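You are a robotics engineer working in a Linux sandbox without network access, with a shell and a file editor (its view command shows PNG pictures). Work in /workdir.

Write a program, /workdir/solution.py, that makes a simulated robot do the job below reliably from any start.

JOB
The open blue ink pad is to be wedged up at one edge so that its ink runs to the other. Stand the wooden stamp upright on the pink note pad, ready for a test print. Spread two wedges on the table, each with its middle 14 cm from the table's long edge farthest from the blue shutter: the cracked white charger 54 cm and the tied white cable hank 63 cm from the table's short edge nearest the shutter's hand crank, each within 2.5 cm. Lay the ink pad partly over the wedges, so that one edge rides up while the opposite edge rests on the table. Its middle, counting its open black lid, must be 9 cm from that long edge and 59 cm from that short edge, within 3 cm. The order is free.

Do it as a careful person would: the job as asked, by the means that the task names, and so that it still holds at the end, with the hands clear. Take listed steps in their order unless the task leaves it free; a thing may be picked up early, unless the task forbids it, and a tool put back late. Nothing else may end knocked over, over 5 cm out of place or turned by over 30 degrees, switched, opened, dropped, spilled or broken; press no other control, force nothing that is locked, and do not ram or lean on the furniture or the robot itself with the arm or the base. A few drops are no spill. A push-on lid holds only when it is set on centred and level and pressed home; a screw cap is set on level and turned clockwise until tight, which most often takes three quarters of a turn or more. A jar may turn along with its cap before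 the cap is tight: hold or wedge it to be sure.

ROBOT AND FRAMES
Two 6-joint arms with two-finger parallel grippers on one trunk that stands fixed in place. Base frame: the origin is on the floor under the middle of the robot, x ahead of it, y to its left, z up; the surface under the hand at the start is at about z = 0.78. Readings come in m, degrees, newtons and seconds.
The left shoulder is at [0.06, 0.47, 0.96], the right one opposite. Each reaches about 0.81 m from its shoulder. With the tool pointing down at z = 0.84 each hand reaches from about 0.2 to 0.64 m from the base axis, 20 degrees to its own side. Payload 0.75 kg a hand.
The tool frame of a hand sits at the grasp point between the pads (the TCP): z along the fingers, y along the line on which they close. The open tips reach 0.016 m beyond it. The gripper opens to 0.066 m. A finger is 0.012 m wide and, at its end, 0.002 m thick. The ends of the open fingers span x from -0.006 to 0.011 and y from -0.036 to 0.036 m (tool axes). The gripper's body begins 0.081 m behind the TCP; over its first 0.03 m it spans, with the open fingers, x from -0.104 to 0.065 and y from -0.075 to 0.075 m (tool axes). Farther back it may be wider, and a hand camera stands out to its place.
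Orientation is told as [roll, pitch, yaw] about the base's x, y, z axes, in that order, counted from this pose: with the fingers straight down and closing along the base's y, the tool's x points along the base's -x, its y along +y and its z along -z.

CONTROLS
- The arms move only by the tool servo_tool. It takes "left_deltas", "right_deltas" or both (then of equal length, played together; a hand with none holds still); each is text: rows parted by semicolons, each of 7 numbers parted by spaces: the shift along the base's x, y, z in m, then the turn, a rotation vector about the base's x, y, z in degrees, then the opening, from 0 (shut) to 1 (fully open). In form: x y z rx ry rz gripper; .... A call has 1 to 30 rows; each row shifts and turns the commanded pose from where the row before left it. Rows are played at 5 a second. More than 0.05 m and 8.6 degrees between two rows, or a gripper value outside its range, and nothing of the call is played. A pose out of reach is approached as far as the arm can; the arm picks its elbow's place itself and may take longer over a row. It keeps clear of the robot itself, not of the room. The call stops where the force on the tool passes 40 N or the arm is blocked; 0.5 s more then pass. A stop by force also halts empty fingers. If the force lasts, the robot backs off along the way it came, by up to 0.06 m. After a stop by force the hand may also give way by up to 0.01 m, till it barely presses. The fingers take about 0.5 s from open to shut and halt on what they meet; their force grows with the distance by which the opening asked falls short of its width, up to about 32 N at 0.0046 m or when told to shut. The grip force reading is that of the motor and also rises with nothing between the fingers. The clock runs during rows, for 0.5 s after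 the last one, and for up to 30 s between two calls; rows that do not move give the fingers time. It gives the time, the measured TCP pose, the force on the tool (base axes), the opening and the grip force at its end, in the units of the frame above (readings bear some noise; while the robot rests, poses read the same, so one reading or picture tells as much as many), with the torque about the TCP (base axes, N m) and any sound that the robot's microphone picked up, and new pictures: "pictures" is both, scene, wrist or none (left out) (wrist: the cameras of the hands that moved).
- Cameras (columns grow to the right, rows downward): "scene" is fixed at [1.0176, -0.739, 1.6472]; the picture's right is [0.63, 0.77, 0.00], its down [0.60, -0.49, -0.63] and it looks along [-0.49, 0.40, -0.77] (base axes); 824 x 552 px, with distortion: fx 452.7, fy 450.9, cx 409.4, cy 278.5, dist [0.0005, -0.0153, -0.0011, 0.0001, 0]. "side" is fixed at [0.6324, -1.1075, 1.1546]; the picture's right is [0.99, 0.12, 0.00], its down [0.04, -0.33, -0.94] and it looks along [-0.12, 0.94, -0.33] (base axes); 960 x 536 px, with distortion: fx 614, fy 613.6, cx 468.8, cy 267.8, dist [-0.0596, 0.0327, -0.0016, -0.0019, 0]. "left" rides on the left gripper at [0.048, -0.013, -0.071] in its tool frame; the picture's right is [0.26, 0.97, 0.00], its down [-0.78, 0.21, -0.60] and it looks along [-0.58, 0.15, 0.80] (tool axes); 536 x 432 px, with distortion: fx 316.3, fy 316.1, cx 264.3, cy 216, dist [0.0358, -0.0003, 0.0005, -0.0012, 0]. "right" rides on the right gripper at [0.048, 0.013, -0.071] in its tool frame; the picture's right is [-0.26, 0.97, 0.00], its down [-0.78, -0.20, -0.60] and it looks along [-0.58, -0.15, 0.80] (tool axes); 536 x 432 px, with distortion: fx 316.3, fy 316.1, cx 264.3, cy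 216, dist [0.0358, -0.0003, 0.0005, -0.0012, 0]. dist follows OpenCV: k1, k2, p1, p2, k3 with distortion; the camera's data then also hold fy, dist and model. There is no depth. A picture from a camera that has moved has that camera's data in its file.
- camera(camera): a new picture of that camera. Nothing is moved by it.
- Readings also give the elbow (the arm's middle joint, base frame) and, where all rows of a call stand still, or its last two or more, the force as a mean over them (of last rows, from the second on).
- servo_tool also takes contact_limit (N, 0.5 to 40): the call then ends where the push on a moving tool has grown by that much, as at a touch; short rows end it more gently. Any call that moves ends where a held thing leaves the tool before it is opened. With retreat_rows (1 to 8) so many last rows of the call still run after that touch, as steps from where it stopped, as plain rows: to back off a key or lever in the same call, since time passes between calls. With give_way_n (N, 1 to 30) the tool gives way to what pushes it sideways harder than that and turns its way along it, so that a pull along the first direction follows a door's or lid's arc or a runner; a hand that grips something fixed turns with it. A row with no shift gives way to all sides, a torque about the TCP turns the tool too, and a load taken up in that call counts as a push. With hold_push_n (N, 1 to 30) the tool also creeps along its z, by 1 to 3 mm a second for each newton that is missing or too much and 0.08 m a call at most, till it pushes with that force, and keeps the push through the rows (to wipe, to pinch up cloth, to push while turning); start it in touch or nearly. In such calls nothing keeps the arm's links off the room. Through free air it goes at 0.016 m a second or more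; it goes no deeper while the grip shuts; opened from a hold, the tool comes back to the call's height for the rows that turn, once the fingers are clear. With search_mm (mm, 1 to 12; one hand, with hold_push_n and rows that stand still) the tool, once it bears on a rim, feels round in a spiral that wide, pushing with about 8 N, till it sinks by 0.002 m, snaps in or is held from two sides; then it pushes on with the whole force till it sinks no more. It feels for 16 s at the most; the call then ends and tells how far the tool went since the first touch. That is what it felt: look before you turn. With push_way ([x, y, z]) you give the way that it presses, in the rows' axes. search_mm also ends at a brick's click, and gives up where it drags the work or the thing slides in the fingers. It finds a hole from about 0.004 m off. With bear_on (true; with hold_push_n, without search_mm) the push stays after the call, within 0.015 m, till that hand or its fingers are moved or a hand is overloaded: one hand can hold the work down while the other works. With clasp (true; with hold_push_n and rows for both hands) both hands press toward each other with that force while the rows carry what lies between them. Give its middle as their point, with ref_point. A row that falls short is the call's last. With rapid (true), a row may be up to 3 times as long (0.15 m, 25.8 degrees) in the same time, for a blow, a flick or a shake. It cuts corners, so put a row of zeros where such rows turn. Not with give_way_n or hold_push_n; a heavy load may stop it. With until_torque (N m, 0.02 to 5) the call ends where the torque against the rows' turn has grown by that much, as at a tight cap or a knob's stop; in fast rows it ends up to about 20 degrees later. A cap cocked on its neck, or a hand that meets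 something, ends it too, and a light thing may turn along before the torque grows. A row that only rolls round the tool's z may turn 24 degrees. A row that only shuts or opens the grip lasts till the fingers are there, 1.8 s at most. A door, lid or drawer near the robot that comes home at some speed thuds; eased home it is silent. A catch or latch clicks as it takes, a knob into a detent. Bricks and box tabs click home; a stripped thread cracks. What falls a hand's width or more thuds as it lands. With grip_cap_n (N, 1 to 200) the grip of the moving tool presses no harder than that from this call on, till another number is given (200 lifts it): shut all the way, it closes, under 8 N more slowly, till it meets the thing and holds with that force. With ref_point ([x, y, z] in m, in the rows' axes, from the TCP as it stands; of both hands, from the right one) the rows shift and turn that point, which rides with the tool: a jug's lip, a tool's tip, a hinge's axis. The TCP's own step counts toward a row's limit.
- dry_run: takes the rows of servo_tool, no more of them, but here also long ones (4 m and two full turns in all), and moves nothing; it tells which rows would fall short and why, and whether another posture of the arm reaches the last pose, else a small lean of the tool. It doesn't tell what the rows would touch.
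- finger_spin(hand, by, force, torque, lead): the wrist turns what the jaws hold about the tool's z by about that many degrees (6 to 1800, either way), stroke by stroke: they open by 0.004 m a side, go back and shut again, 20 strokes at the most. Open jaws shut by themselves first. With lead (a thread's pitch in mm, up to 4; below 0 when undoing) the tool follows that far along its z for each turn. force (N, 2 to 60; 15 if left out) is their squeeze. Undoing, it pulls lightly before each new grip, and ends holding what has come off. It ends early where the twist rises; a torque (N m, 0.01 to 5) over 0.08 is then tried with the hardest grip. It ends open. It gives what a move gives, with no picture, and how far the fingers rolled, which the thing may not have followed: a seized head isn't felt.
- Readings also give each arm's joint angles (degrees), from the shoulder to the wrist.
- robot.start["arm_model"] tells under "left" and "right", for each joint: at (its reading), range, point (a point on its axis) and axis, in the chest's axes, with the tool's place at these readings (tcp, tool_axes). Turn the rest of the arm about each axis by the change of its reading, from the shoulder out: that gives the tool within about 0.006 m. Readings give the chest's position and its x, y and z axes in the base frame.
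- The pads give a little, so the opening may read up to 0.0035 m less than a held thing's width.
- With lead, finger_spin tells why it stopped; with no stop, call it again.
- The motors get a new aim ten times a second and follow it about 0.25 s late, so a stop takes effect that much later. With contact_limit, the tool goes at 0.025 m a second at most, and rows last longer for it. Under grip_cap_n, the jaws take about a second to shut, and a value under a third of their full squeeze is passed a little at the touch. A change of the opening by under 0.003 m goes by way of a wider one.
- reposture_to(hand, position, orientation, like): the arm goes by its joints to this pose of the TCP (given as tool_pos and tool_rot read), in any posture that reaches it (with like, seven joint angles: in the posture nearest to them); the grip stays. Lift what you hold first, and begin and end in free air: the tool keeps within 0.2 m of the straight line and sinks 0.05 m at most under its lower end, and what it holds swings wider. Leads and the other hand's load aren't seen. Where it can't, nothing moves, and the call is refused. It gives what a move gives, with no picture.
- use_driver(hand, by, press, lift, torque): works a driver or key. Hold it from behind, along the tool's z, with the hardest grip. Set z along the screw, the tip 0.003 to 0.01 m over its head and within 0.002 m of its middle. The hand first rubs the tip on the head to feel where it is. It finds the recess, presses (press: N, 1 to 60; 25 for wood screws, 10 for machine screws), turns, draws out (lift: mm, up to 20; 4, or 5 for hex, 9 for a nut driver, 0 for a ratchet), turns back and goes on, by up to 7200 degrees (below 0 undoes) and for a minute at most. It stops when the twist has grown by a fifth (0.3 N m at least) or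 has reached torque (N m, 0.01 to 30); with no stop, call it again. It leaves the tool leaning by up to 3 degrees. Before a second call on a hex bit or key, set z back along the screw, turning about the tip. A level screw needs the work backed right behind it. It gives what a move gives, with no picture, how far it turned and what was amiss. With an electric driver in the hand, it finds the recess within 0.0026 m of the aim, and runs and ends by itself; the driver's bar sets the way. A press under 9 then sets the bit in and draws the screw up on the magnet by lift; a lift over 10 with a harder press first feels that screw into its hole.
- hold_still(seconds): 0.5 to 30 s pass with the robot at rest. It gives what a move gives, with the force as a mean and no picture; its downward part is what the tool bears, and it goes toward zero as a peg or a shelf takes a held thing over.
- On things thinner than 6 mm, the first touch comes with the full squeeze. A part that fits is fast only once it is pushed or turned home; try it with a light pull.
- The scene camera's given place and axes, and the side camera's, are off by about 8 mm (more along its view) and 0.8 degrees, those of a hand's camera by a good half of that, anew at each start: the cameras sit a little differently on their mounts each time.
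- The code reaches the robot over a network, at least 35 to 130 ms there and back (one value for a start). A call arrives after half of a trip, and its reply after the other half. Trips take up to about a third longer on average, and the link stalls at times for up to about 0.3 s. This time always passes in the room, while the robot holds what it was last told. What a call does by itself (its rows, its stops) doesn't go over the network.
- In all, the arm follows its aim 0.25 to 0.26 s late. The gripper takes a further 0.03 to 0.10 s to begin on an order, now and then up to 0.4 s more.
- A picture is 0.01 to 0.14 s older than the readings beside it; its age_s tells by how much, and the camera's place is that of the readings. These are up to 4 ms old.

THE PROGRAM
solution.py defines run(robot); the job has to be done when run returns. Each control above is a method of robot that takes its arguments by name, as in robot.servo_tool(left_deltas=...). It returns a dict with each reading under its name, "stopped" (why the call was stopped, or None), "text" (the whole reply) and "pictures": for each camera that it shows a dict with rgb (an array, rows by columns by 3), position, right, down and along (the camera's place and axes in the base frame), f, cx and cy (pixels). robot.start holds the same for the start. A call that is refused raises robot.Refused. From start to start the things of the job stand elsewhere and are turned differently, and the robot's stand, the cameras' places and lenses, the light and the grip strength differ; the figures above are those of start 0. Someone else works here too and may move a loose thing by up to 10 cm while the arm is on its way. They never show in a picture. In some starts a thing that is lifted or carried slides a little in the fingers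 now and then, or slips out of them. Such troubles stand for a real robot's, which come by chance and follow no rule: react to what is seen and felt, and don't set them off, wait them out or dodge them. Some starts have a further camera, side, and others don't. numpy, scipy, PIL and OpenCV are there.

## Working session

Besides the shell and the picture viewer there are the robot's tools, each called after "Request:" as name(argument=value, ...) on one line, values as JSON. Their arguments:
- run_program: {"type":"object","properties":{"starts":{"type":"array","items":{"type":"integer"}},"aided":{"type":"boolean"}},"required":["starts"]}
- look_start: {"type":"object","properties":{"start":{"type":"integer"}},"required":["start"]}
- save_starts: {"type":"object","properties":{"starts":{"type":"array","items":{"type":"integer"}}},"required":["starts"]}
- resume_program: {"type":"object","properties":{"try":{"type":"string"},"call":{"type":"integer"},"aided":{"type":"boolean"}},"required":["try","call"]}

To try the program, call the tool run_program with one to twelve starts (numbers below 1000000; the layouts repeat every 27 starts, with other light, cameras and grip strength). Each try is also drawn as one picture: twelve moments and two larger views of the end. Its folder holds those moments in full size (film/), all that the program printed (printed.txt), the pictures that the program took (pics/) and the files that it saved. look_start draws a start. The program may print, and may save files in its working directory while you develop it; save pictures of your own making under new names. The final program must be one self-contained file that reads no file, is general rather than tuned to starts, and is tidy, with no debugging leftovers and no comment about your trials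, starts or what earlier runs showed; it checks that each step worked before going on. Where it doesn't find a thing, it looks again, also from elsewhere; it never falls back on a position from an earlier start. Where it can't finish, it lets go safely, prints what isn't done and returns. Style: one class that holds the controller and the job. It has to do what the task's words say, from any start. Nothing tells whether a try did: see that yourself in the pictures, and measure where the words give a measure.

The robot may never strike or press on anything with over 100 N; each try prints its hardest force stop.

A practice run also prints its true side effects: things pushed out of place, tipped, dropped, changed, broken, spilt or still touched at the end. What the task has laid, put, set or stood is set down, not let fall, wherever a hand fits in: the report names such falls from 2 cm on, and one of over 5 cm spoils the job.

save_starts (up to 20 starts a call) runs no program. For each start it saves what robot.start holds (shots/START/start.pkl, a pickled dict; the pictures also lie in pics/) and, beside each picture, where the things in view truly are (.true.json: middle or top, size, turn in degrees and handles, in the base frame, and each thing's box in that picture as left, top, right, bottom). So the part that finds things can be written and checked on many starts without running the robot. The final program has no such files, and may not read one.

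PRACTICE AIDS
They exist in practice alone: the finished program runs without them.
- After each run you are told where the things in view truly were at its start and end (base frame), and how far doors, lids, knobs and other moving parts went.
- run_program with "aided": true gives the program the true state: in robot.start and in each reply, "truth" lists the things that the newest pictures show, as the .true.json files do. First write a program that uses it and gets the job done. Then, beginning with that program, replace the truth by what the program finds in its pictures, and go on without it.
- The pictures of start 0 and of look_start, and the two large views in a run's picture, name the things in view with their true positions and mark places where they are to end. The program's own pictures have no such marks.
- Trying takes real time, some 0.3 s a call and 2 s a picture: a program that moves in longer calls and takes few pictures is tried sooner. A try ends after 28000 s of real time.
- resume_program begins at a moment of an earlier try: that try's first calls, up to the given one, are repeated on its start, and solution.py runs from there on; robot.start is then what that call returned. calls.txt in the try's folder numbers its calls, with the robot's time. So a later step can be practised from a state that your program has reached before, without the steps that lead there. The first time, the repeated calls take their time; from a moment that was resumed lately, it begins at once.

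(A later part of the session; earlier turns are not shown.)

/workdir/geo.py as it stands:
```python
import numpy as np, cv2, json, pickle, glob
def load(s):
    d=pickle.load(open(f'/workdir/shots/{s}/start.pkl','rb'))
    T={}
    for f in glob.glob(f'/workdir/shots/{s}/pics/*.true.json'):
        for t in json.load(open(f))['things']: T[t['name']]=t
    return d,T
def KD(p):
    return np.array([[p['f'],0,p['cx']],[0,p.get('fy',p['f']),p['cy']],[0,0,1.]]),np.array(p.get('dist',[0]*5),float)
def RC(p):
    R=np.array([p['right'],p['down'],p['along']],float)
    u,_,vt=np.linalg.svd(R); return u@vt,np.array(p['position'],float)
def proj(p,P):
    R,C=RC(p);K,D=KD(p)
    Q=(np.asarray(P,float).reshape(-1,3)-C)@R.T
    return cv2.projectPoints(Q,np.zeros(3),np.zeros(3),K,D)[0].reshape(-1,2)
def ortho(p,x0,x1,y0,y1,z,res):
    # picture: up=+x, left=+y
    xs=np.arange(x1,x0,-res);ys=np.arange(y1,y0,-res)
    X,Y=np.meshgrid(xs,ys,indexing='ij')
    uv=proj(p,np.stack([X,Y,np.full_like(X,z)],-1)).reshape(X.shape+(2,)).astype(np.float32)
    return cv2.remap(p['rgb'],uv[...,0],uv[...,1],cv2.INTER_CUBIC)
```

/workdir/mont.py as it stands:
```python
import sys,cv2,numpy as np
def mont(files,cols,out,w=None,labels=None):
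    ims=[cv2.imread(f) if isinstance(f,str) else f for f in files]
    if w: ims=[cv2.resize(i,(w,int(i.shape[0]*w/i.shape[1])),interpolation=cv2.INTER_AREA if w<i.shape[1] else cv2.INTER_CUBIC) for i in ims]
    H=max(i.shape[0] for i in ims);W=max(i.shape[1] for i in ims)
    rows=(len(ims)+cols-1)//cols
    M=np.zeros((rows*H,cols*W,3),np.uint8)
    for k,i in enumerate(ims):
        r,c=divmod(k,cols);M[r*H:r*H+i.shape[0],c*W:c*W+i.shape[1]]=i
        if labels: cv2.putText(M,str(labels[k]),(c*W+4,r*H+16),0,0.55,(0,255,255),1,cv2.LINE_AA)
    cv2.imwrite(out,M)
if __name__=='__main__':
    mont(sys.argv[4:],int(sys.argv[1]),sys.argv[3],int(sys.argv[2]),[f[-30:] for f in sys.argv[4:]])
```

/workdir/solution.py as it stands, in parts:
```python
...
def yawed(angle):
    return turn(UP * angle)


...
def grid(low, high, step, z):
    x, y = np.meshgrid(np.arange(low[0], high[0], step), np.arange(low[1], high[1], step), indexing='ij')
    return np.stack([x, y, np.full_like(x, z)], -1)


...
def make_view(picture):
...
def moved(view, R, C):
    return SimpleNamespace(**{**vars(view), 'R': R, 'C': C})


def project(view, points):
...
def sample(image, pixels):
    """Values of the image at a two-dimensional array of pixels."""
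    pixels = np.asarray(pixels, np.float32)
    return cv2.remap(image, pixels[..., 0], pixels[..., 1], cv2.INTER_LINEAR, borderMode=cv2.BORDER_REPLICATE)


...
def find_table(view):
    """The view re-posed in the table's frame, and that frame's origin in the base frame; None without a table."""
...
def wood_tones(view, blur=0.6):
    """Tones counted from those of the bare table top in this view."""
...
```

View /workdir/v/a.png

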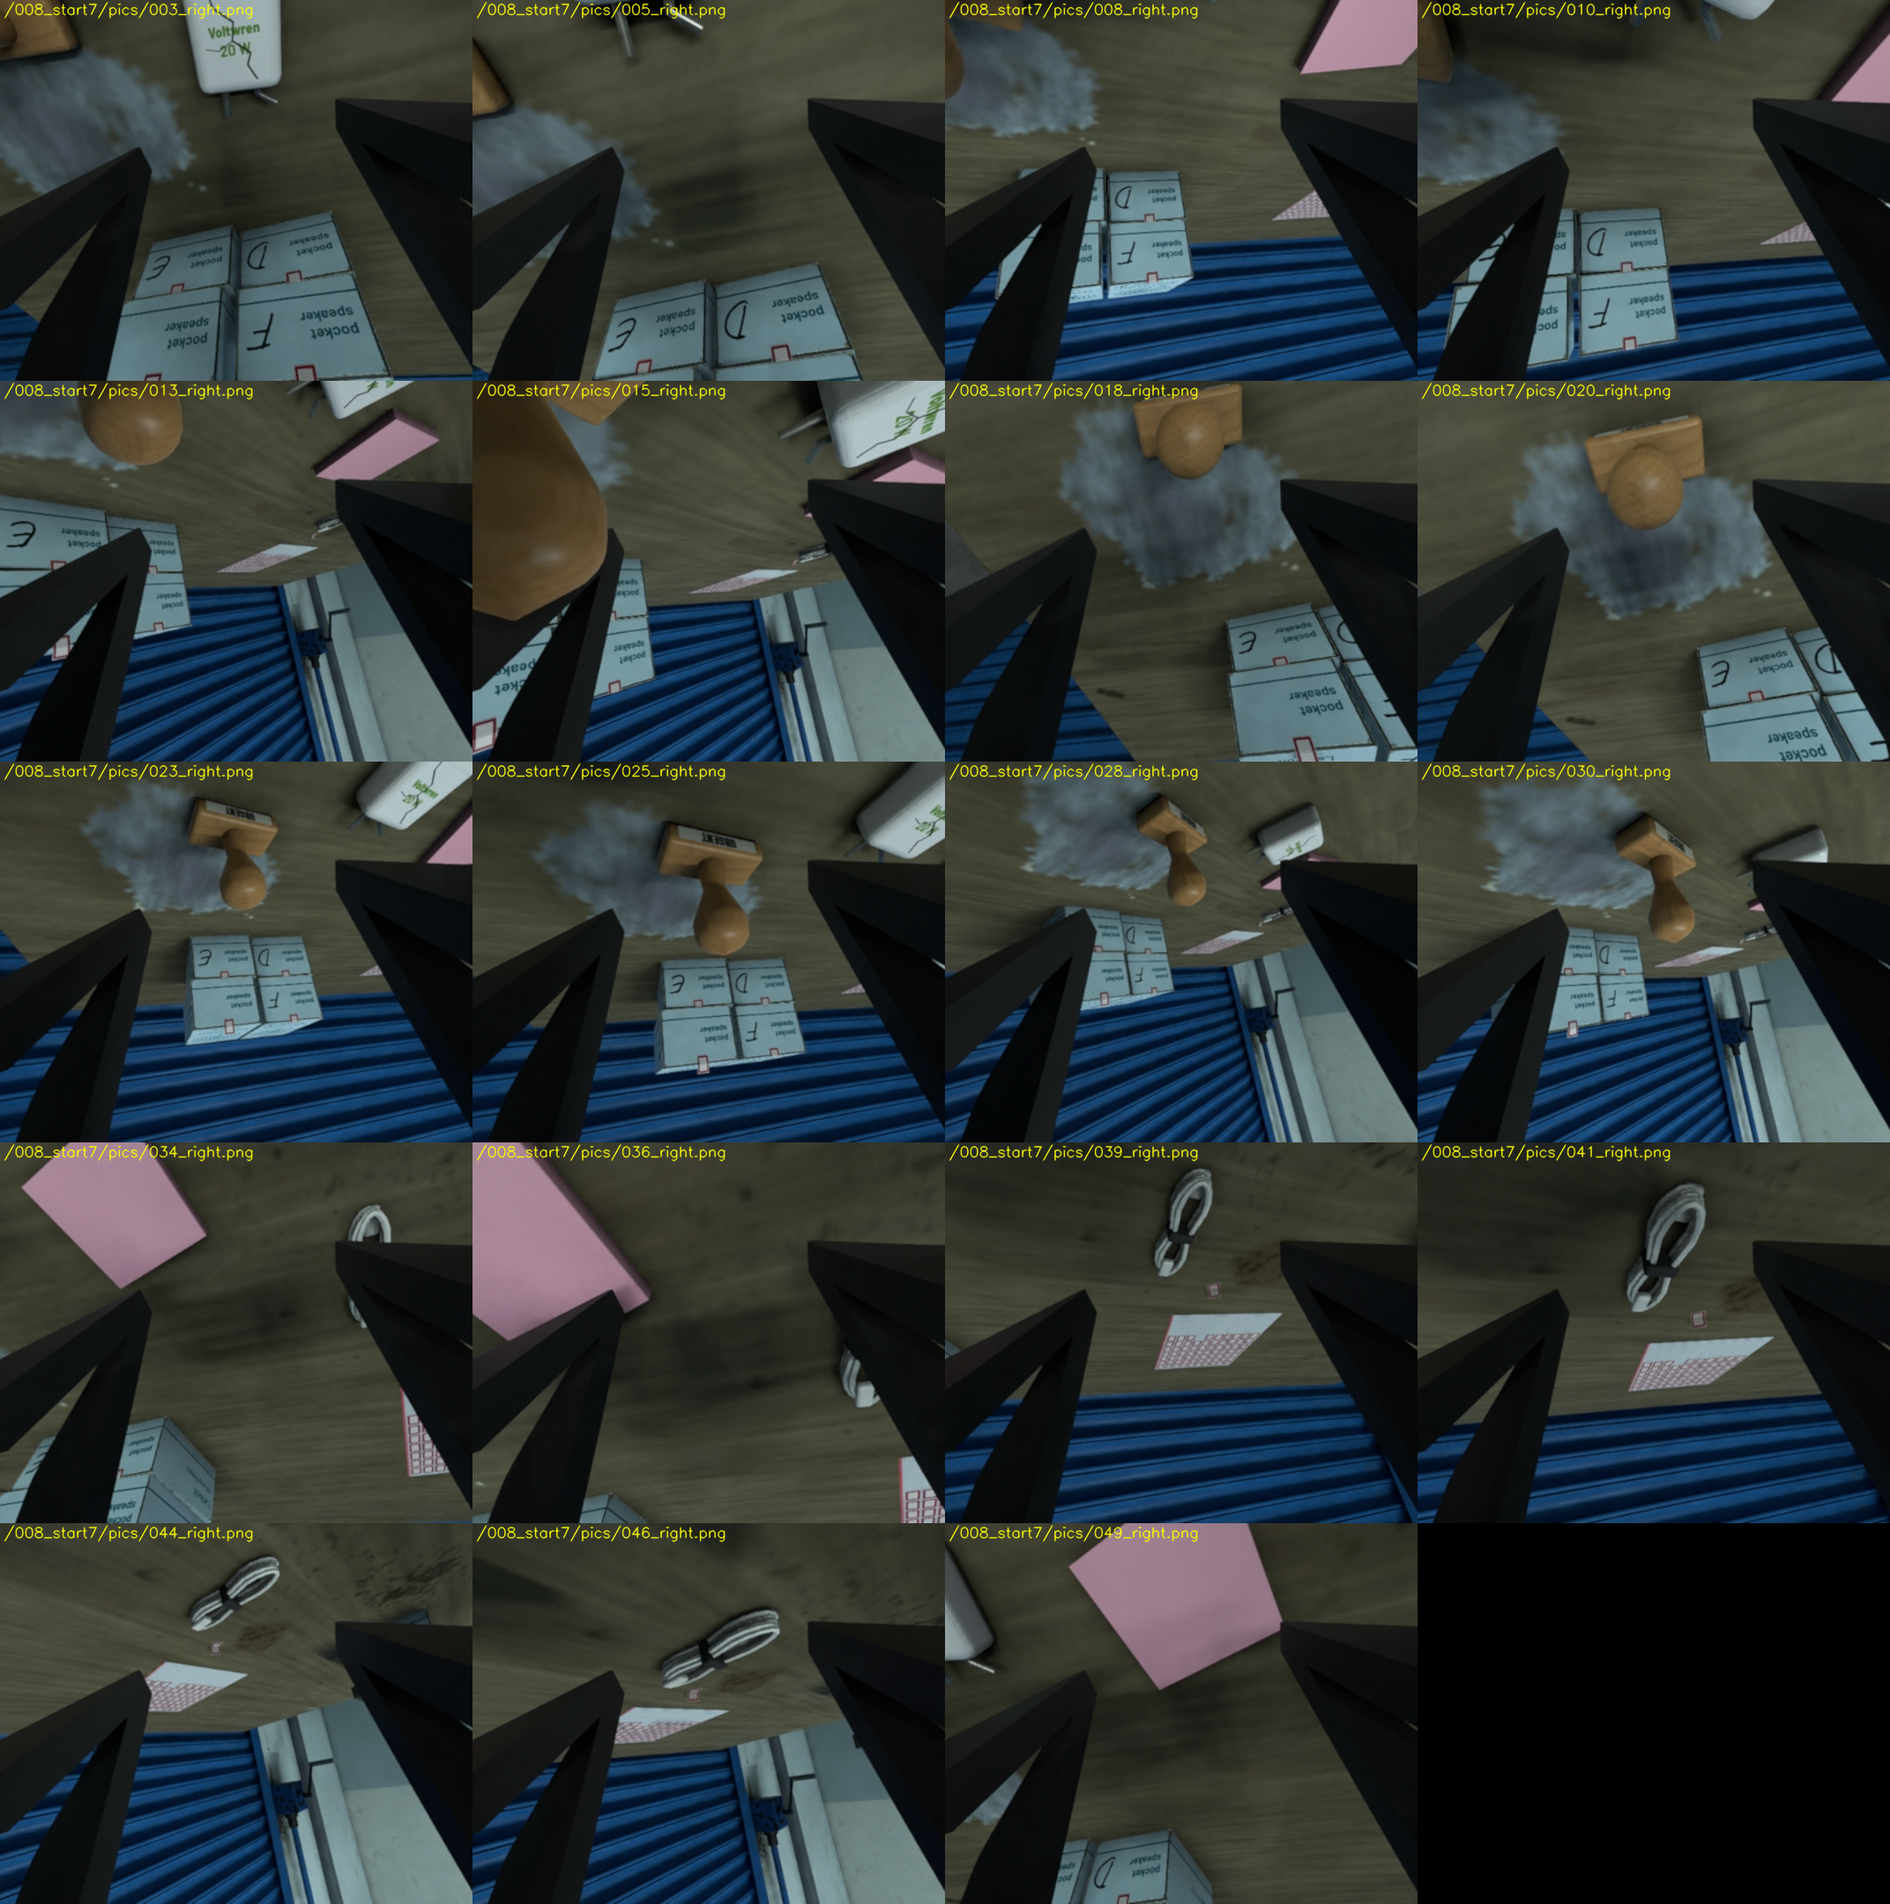

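```bash
cd /workdir && cat > t13.py <<'EOF'
import solution as S, numpy as np, pickle, cv2
from types import SimpleNamespace
from mont import mont
out,T=pickle.load(open('runs/008_start7/views.pkl','rb'))
V=[SimpleNamespace(**{**v,'rgb':v['rgb'].astype(np.float32),'memo':{}}) for n,v,p in out]
centre=np.array([.63,.05,0])
def box(c,s): return np.array([[c[0]+i*s[0]/2,c[1]+j*s[1]/2,c[2]+k*s[2]/2] for i in(-1,1) for j in(-1,1) for k in(-1,1)])
def ring(r,z,n=16): a=np.arange(n)*2*np.pi/n; return np.c_[r*np.cos(a),r*np.sin(a),np.full(n,z)]
def show(v,parts,P,yaw,k=4):
    uv=[S.project(v,p@S.yawed(np.radians(yaw)).T+P) for p in parts]
    a=np.concatenate(uv); c=(a.min(0)+a.max(0))/2; h=(a.max(0)-a.min(0)).max()/2+15
    s=300/h
    M=np.array([[s,0,300-s*c[0]],[0,s,300-s*c[1]]])
    im=cv2.warpAffine((v.rgb*1.5).clip(0,255).astype(np.uint8)[...,::-1].copy(),M,(600,600),flags=cv2.INTER_CUBIC)
    for u in uv:
        cv2.polylines(im,[cv2.convexHull((u@M[:,:2].T+M[:,2]).astype(np.int32))],True,(0,255,0),1,cv2.LINE_AA)
    return im
ims=[]
stamp=[box((0,0,.01),(.062,.032,.02)),np.r_[ring(.008,.02),ring(.007,.035)],np.r_[ring(.007,.035),ring(.013,.055),ring(.0145,.064),ring(.012,.072),ring(.006,.077)]]
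for i in (6,7,8,9,10,11): ims.append(show(V[i],stamp,np.array([.475,-.358,.78])-centre,-94))
ch=[box((.009,0,.013),(.052,.046,.026)),box((-.026,0,.013),(.018,.023,.004))]
for i in (0,8,10): ims.append(show(V[i],ch,np.array([.422,-.253,.78])-centre,81+90))
hk=[box((0,0,.008),(.088,.026,.016))]
for i in (14,15,17): ims.append(show(V[i],hk,np.array([.519,.02,.78])-centre,0))
mont(ims,4,'v/a.png',500)
EOF
python3 t13.py
```

```text
(no output)
```

View /workdir/v/a.png

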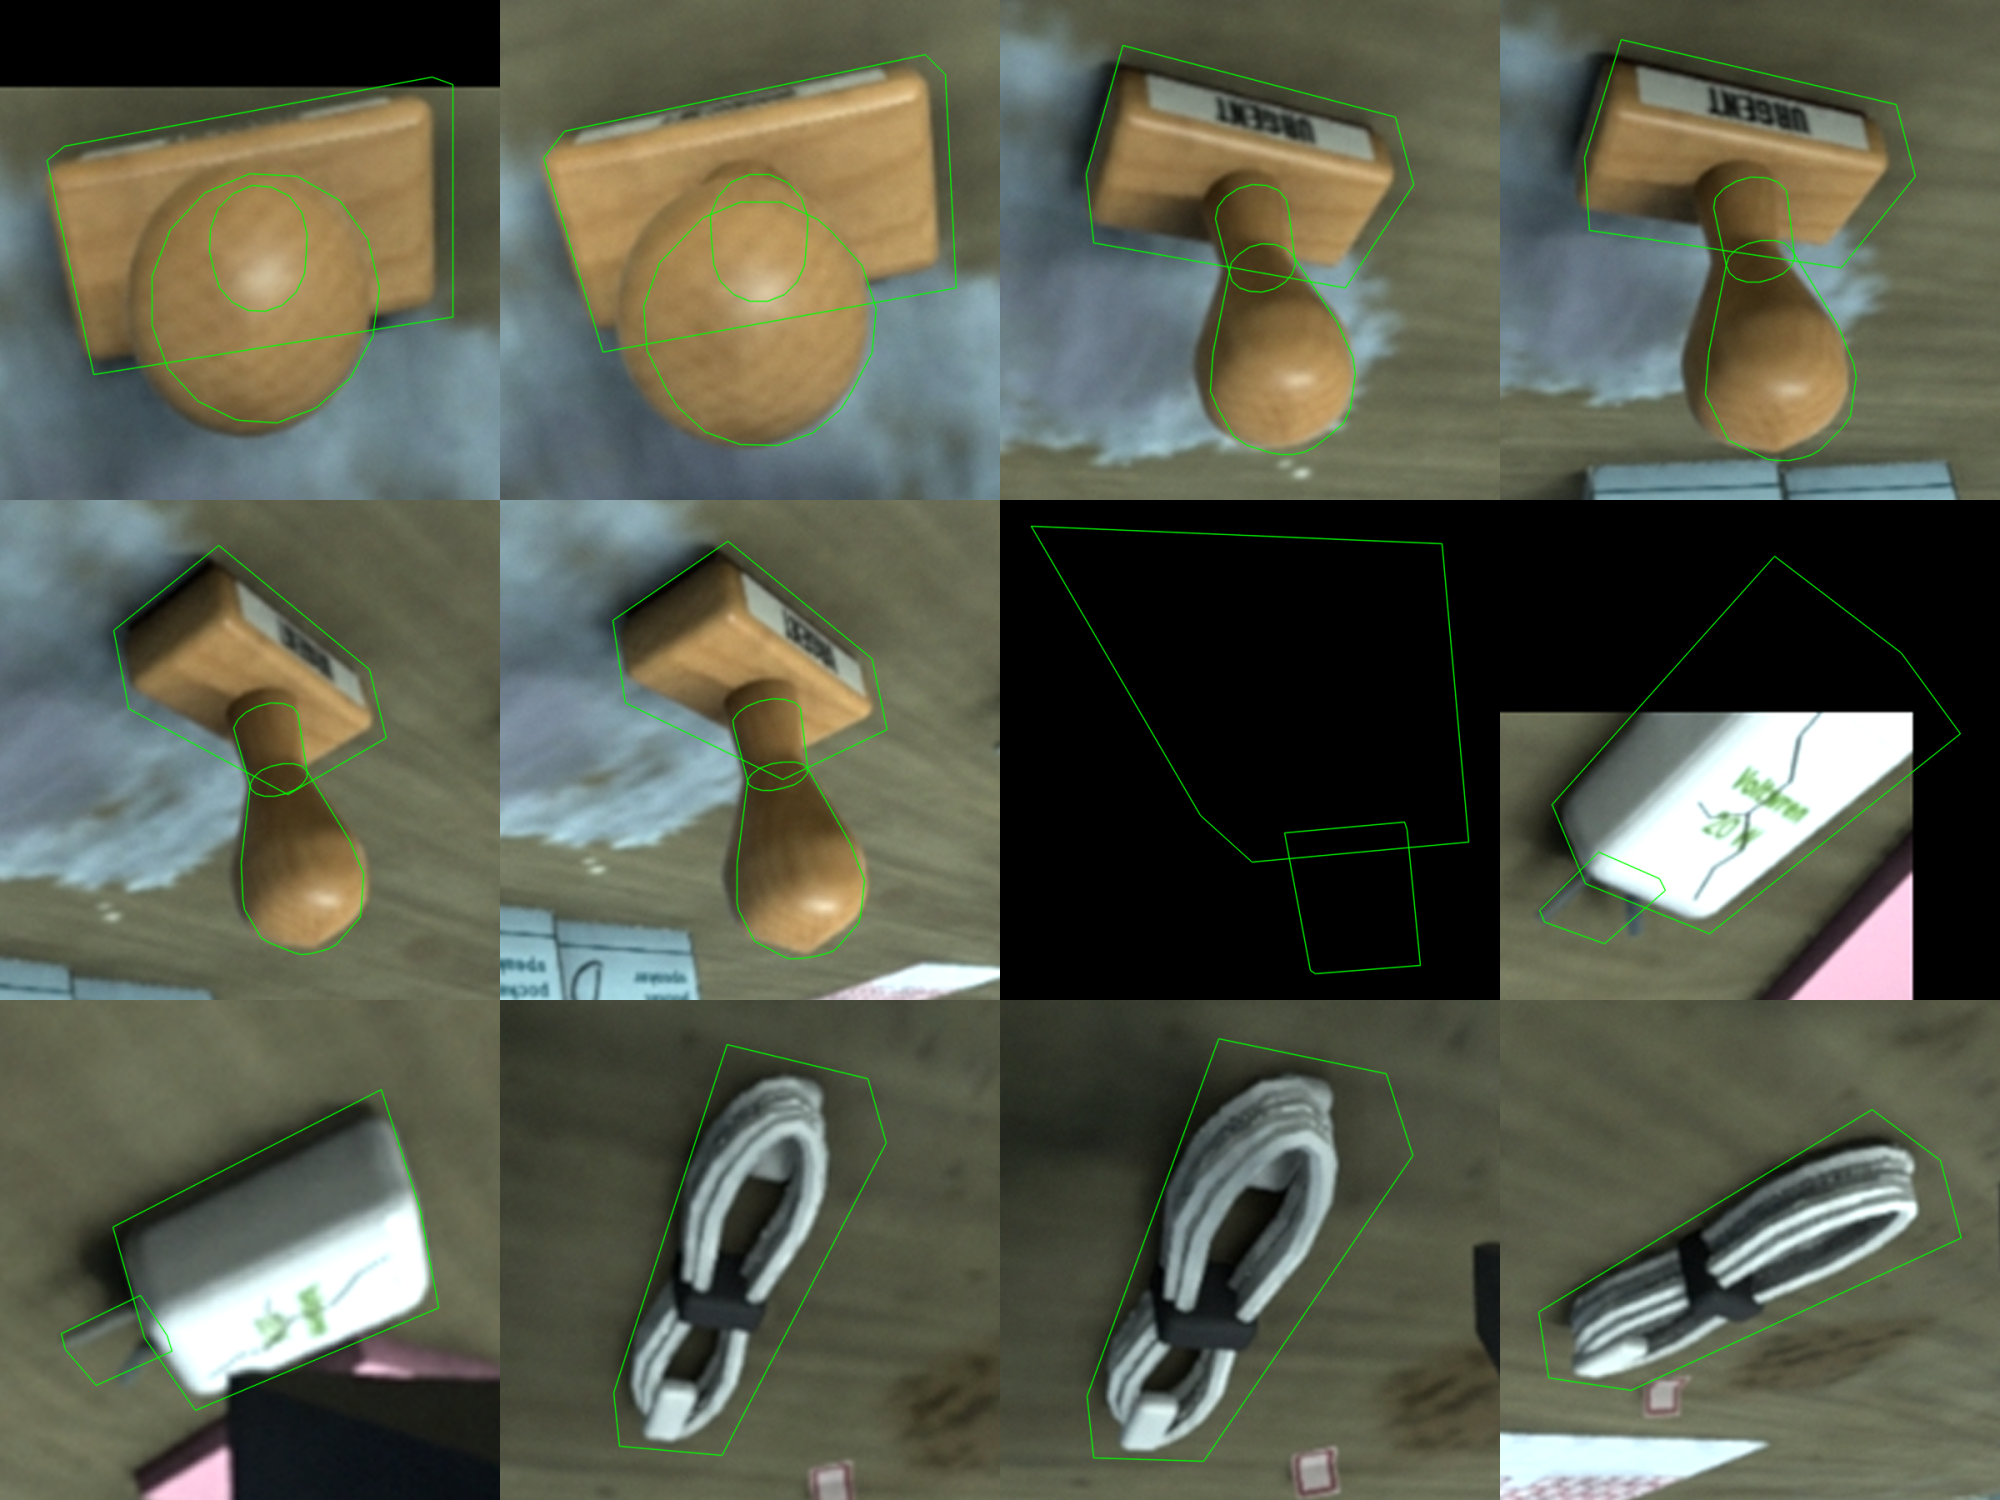

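```bash
cd /workdir && cat > t14.py <<'EOF'
import solution as S, numpy as np, pickle, cv2
from geo import load
from mont import mont
np.set_printoptions(precision=2,suppress=True,linewidth=220)
def rect(cx,cy,sx,sy,z,n=7):
    x,y=np.meshgrid(np.linspace(-.5,.5,n)*sx+cx,np.linspace(-.5,.5,n)*sy+cy); return np.c_[x.ravel(),y.ravel(),np.full(x.size,z)]
rows={}
views={}
for s in range(40):
    d,T=load(s)
    v,c=S.find_table(S.make_view(d['pictures']['scene']))
    views[s]=(v.R,v.C,c)
    centre=np.r_[T['packing table']['top'][:2],0]
    tone=S.wood_tones(v)
    def get(tag,name,pts,dyaw=0,P=None):
        if name is not None:
            t=T[name]; P=np.r_[t['centre'][:2],t['foot_top_z'][0]]-centre; yaw=t['yaw']+dyaw
        else: yaw=0
        uv=S.project(v,pts@S.yawed(np.radians(yaw)).T+P)
        rows.setdefault(tag,[]).append(np.median(S.sample(tone,uv[None])[0],0))
    get('notes','sticky notes',rect(0,0,.06,.06,.01))
    get('chg top','cracked wall charger',rect(.009,0,.04,.034,.026),90)
    get('hank','tied cable hank',np.r_[rect(.022,0.008,.02,.002,.014),rect(-.022,0.008,.02,.002,.014),rect(.022,-0.008,.02,.002,.014),rect(-.022,-0.008,.02,.002,.014)],90)
    get('tie','tied cable hank',rect(0,0,.003,.01,.016),90)
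    get('stamp base','rubber stamp',np.r_[rect(.022,0,.01,.02,.019),rect(-.022,0,.01,.02,.019)])
    get('knob','rubber stamp',rect(0,0,.015,.015,.066))
    get('felt','ink pad',rect(0,-.037,.09,.05,.014))
    get('lid','ink pad',rect(0,.037,.09,.05,.003))
    get('stack top',None,rect(.095,-.325,.1,.14,.122),P=np.array([0,0,.78]))
    get('stain',None,rect(-.11,-.40,.04,.04,0),P=np.array([0,0,.78]))
    rows.setdefault('wood',[]).append(v.memo['wood'])
pickle.dump(views,open('v/views.pkl','wb'))
for k,r in rows.items():
    r=np.array(r); print(f'{k:11s}',' '.join(str(np.percentile(r[:,j],[0,10,50,90,100])) for j in range(3)))
ims=[]
for s in range(0,27):
    d,T=load(s); v=S.make_view(d['pictures']['scene']); v=S.moved(v,*views[s][:2])
    g=S.grid((-.40,-.55),(.25,.45),.002,.79)
    im=S.sample(v.rgb,S.project(v,g))[::-1,::-1,::-1]
    ims.append((im*1.3).clip(0,255).astype(np.uint8))
mont(ims[:16],4,'v/a.png',500,list(range(16)))
EOF
python3 t14.py
```

```text
notes       [0.52 0.73 0.83 0.89 0.93] [0.2  0.21 0.22 0.24 0.25] [-0.36 -0.33 -0.32 -0.31 -0.31]
chg top     [0.76 0.84 0.94 0.98 1.01] [-0.1  -0.08 -0.07 -0.05  0.01] [-0.24 -0.22 -0.21 -0.19 -0.16]
hank        [0.14 0.26 0.49 0.61 0.68] [-0.06 -0.06 -0.05 -0.05 -0.04] [-0.21 -0.2  -0.19 -0.18 -0.17]
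tie         [-0.69 -0.51 -0.42 -0.27 -0.17] [-0.1  -0.09 -0.08 -0.06 -0.06] [-0.25 -0.23 -0.21 -0.2  -0.19]
stamp base  [-0.23 -0.15  0.13  0.32  0.45] [0.03 0.12 0.16 0.2  0.21] [-0.1   0.    0.09  0.17  0.19]
knob        [-0.19  0.02  0.19  0.32  0.39] [0.15 0.17 0.18 0.19 0.2 ] [0.11 0.11 0.13 0.15 0.15]
felt        [-0.15 -0.07  0.01  0.09  0.13] [-0.42 -0.42 -0.4  -0.39 -0.38] [-0.74 -0.73 -0.72 -0.71 -0.7 ]
lid         [-0.31 -0.21 -0.06  0.3   0.38] [-0.08 -0.07 -0.06 -0.06 -0.06] [-0.24 -0.23 -0.22 -0.22 -0.21]
stack top   [0.73 0.78 0.81 0.88 0.9 ] [-0.25 -0.24 -0.23 -0.2  -0.18] [-0.3  -0.29 -0.28 -0.26 -0.2 ]
stain       [-0.22  0.01  0.23  0.39  0.44] [-0.15 -0.15 -0.14 -0.12  0.18] [-0.28 -0.28 -0.27 -0.25  0.14]
wood        [4.27 4.29 4.42 4.57 4.64] [-0.09 -0.04 -0.01  0.02  0.04] [0.15 0.17 0.2  0.21 0.25]
```

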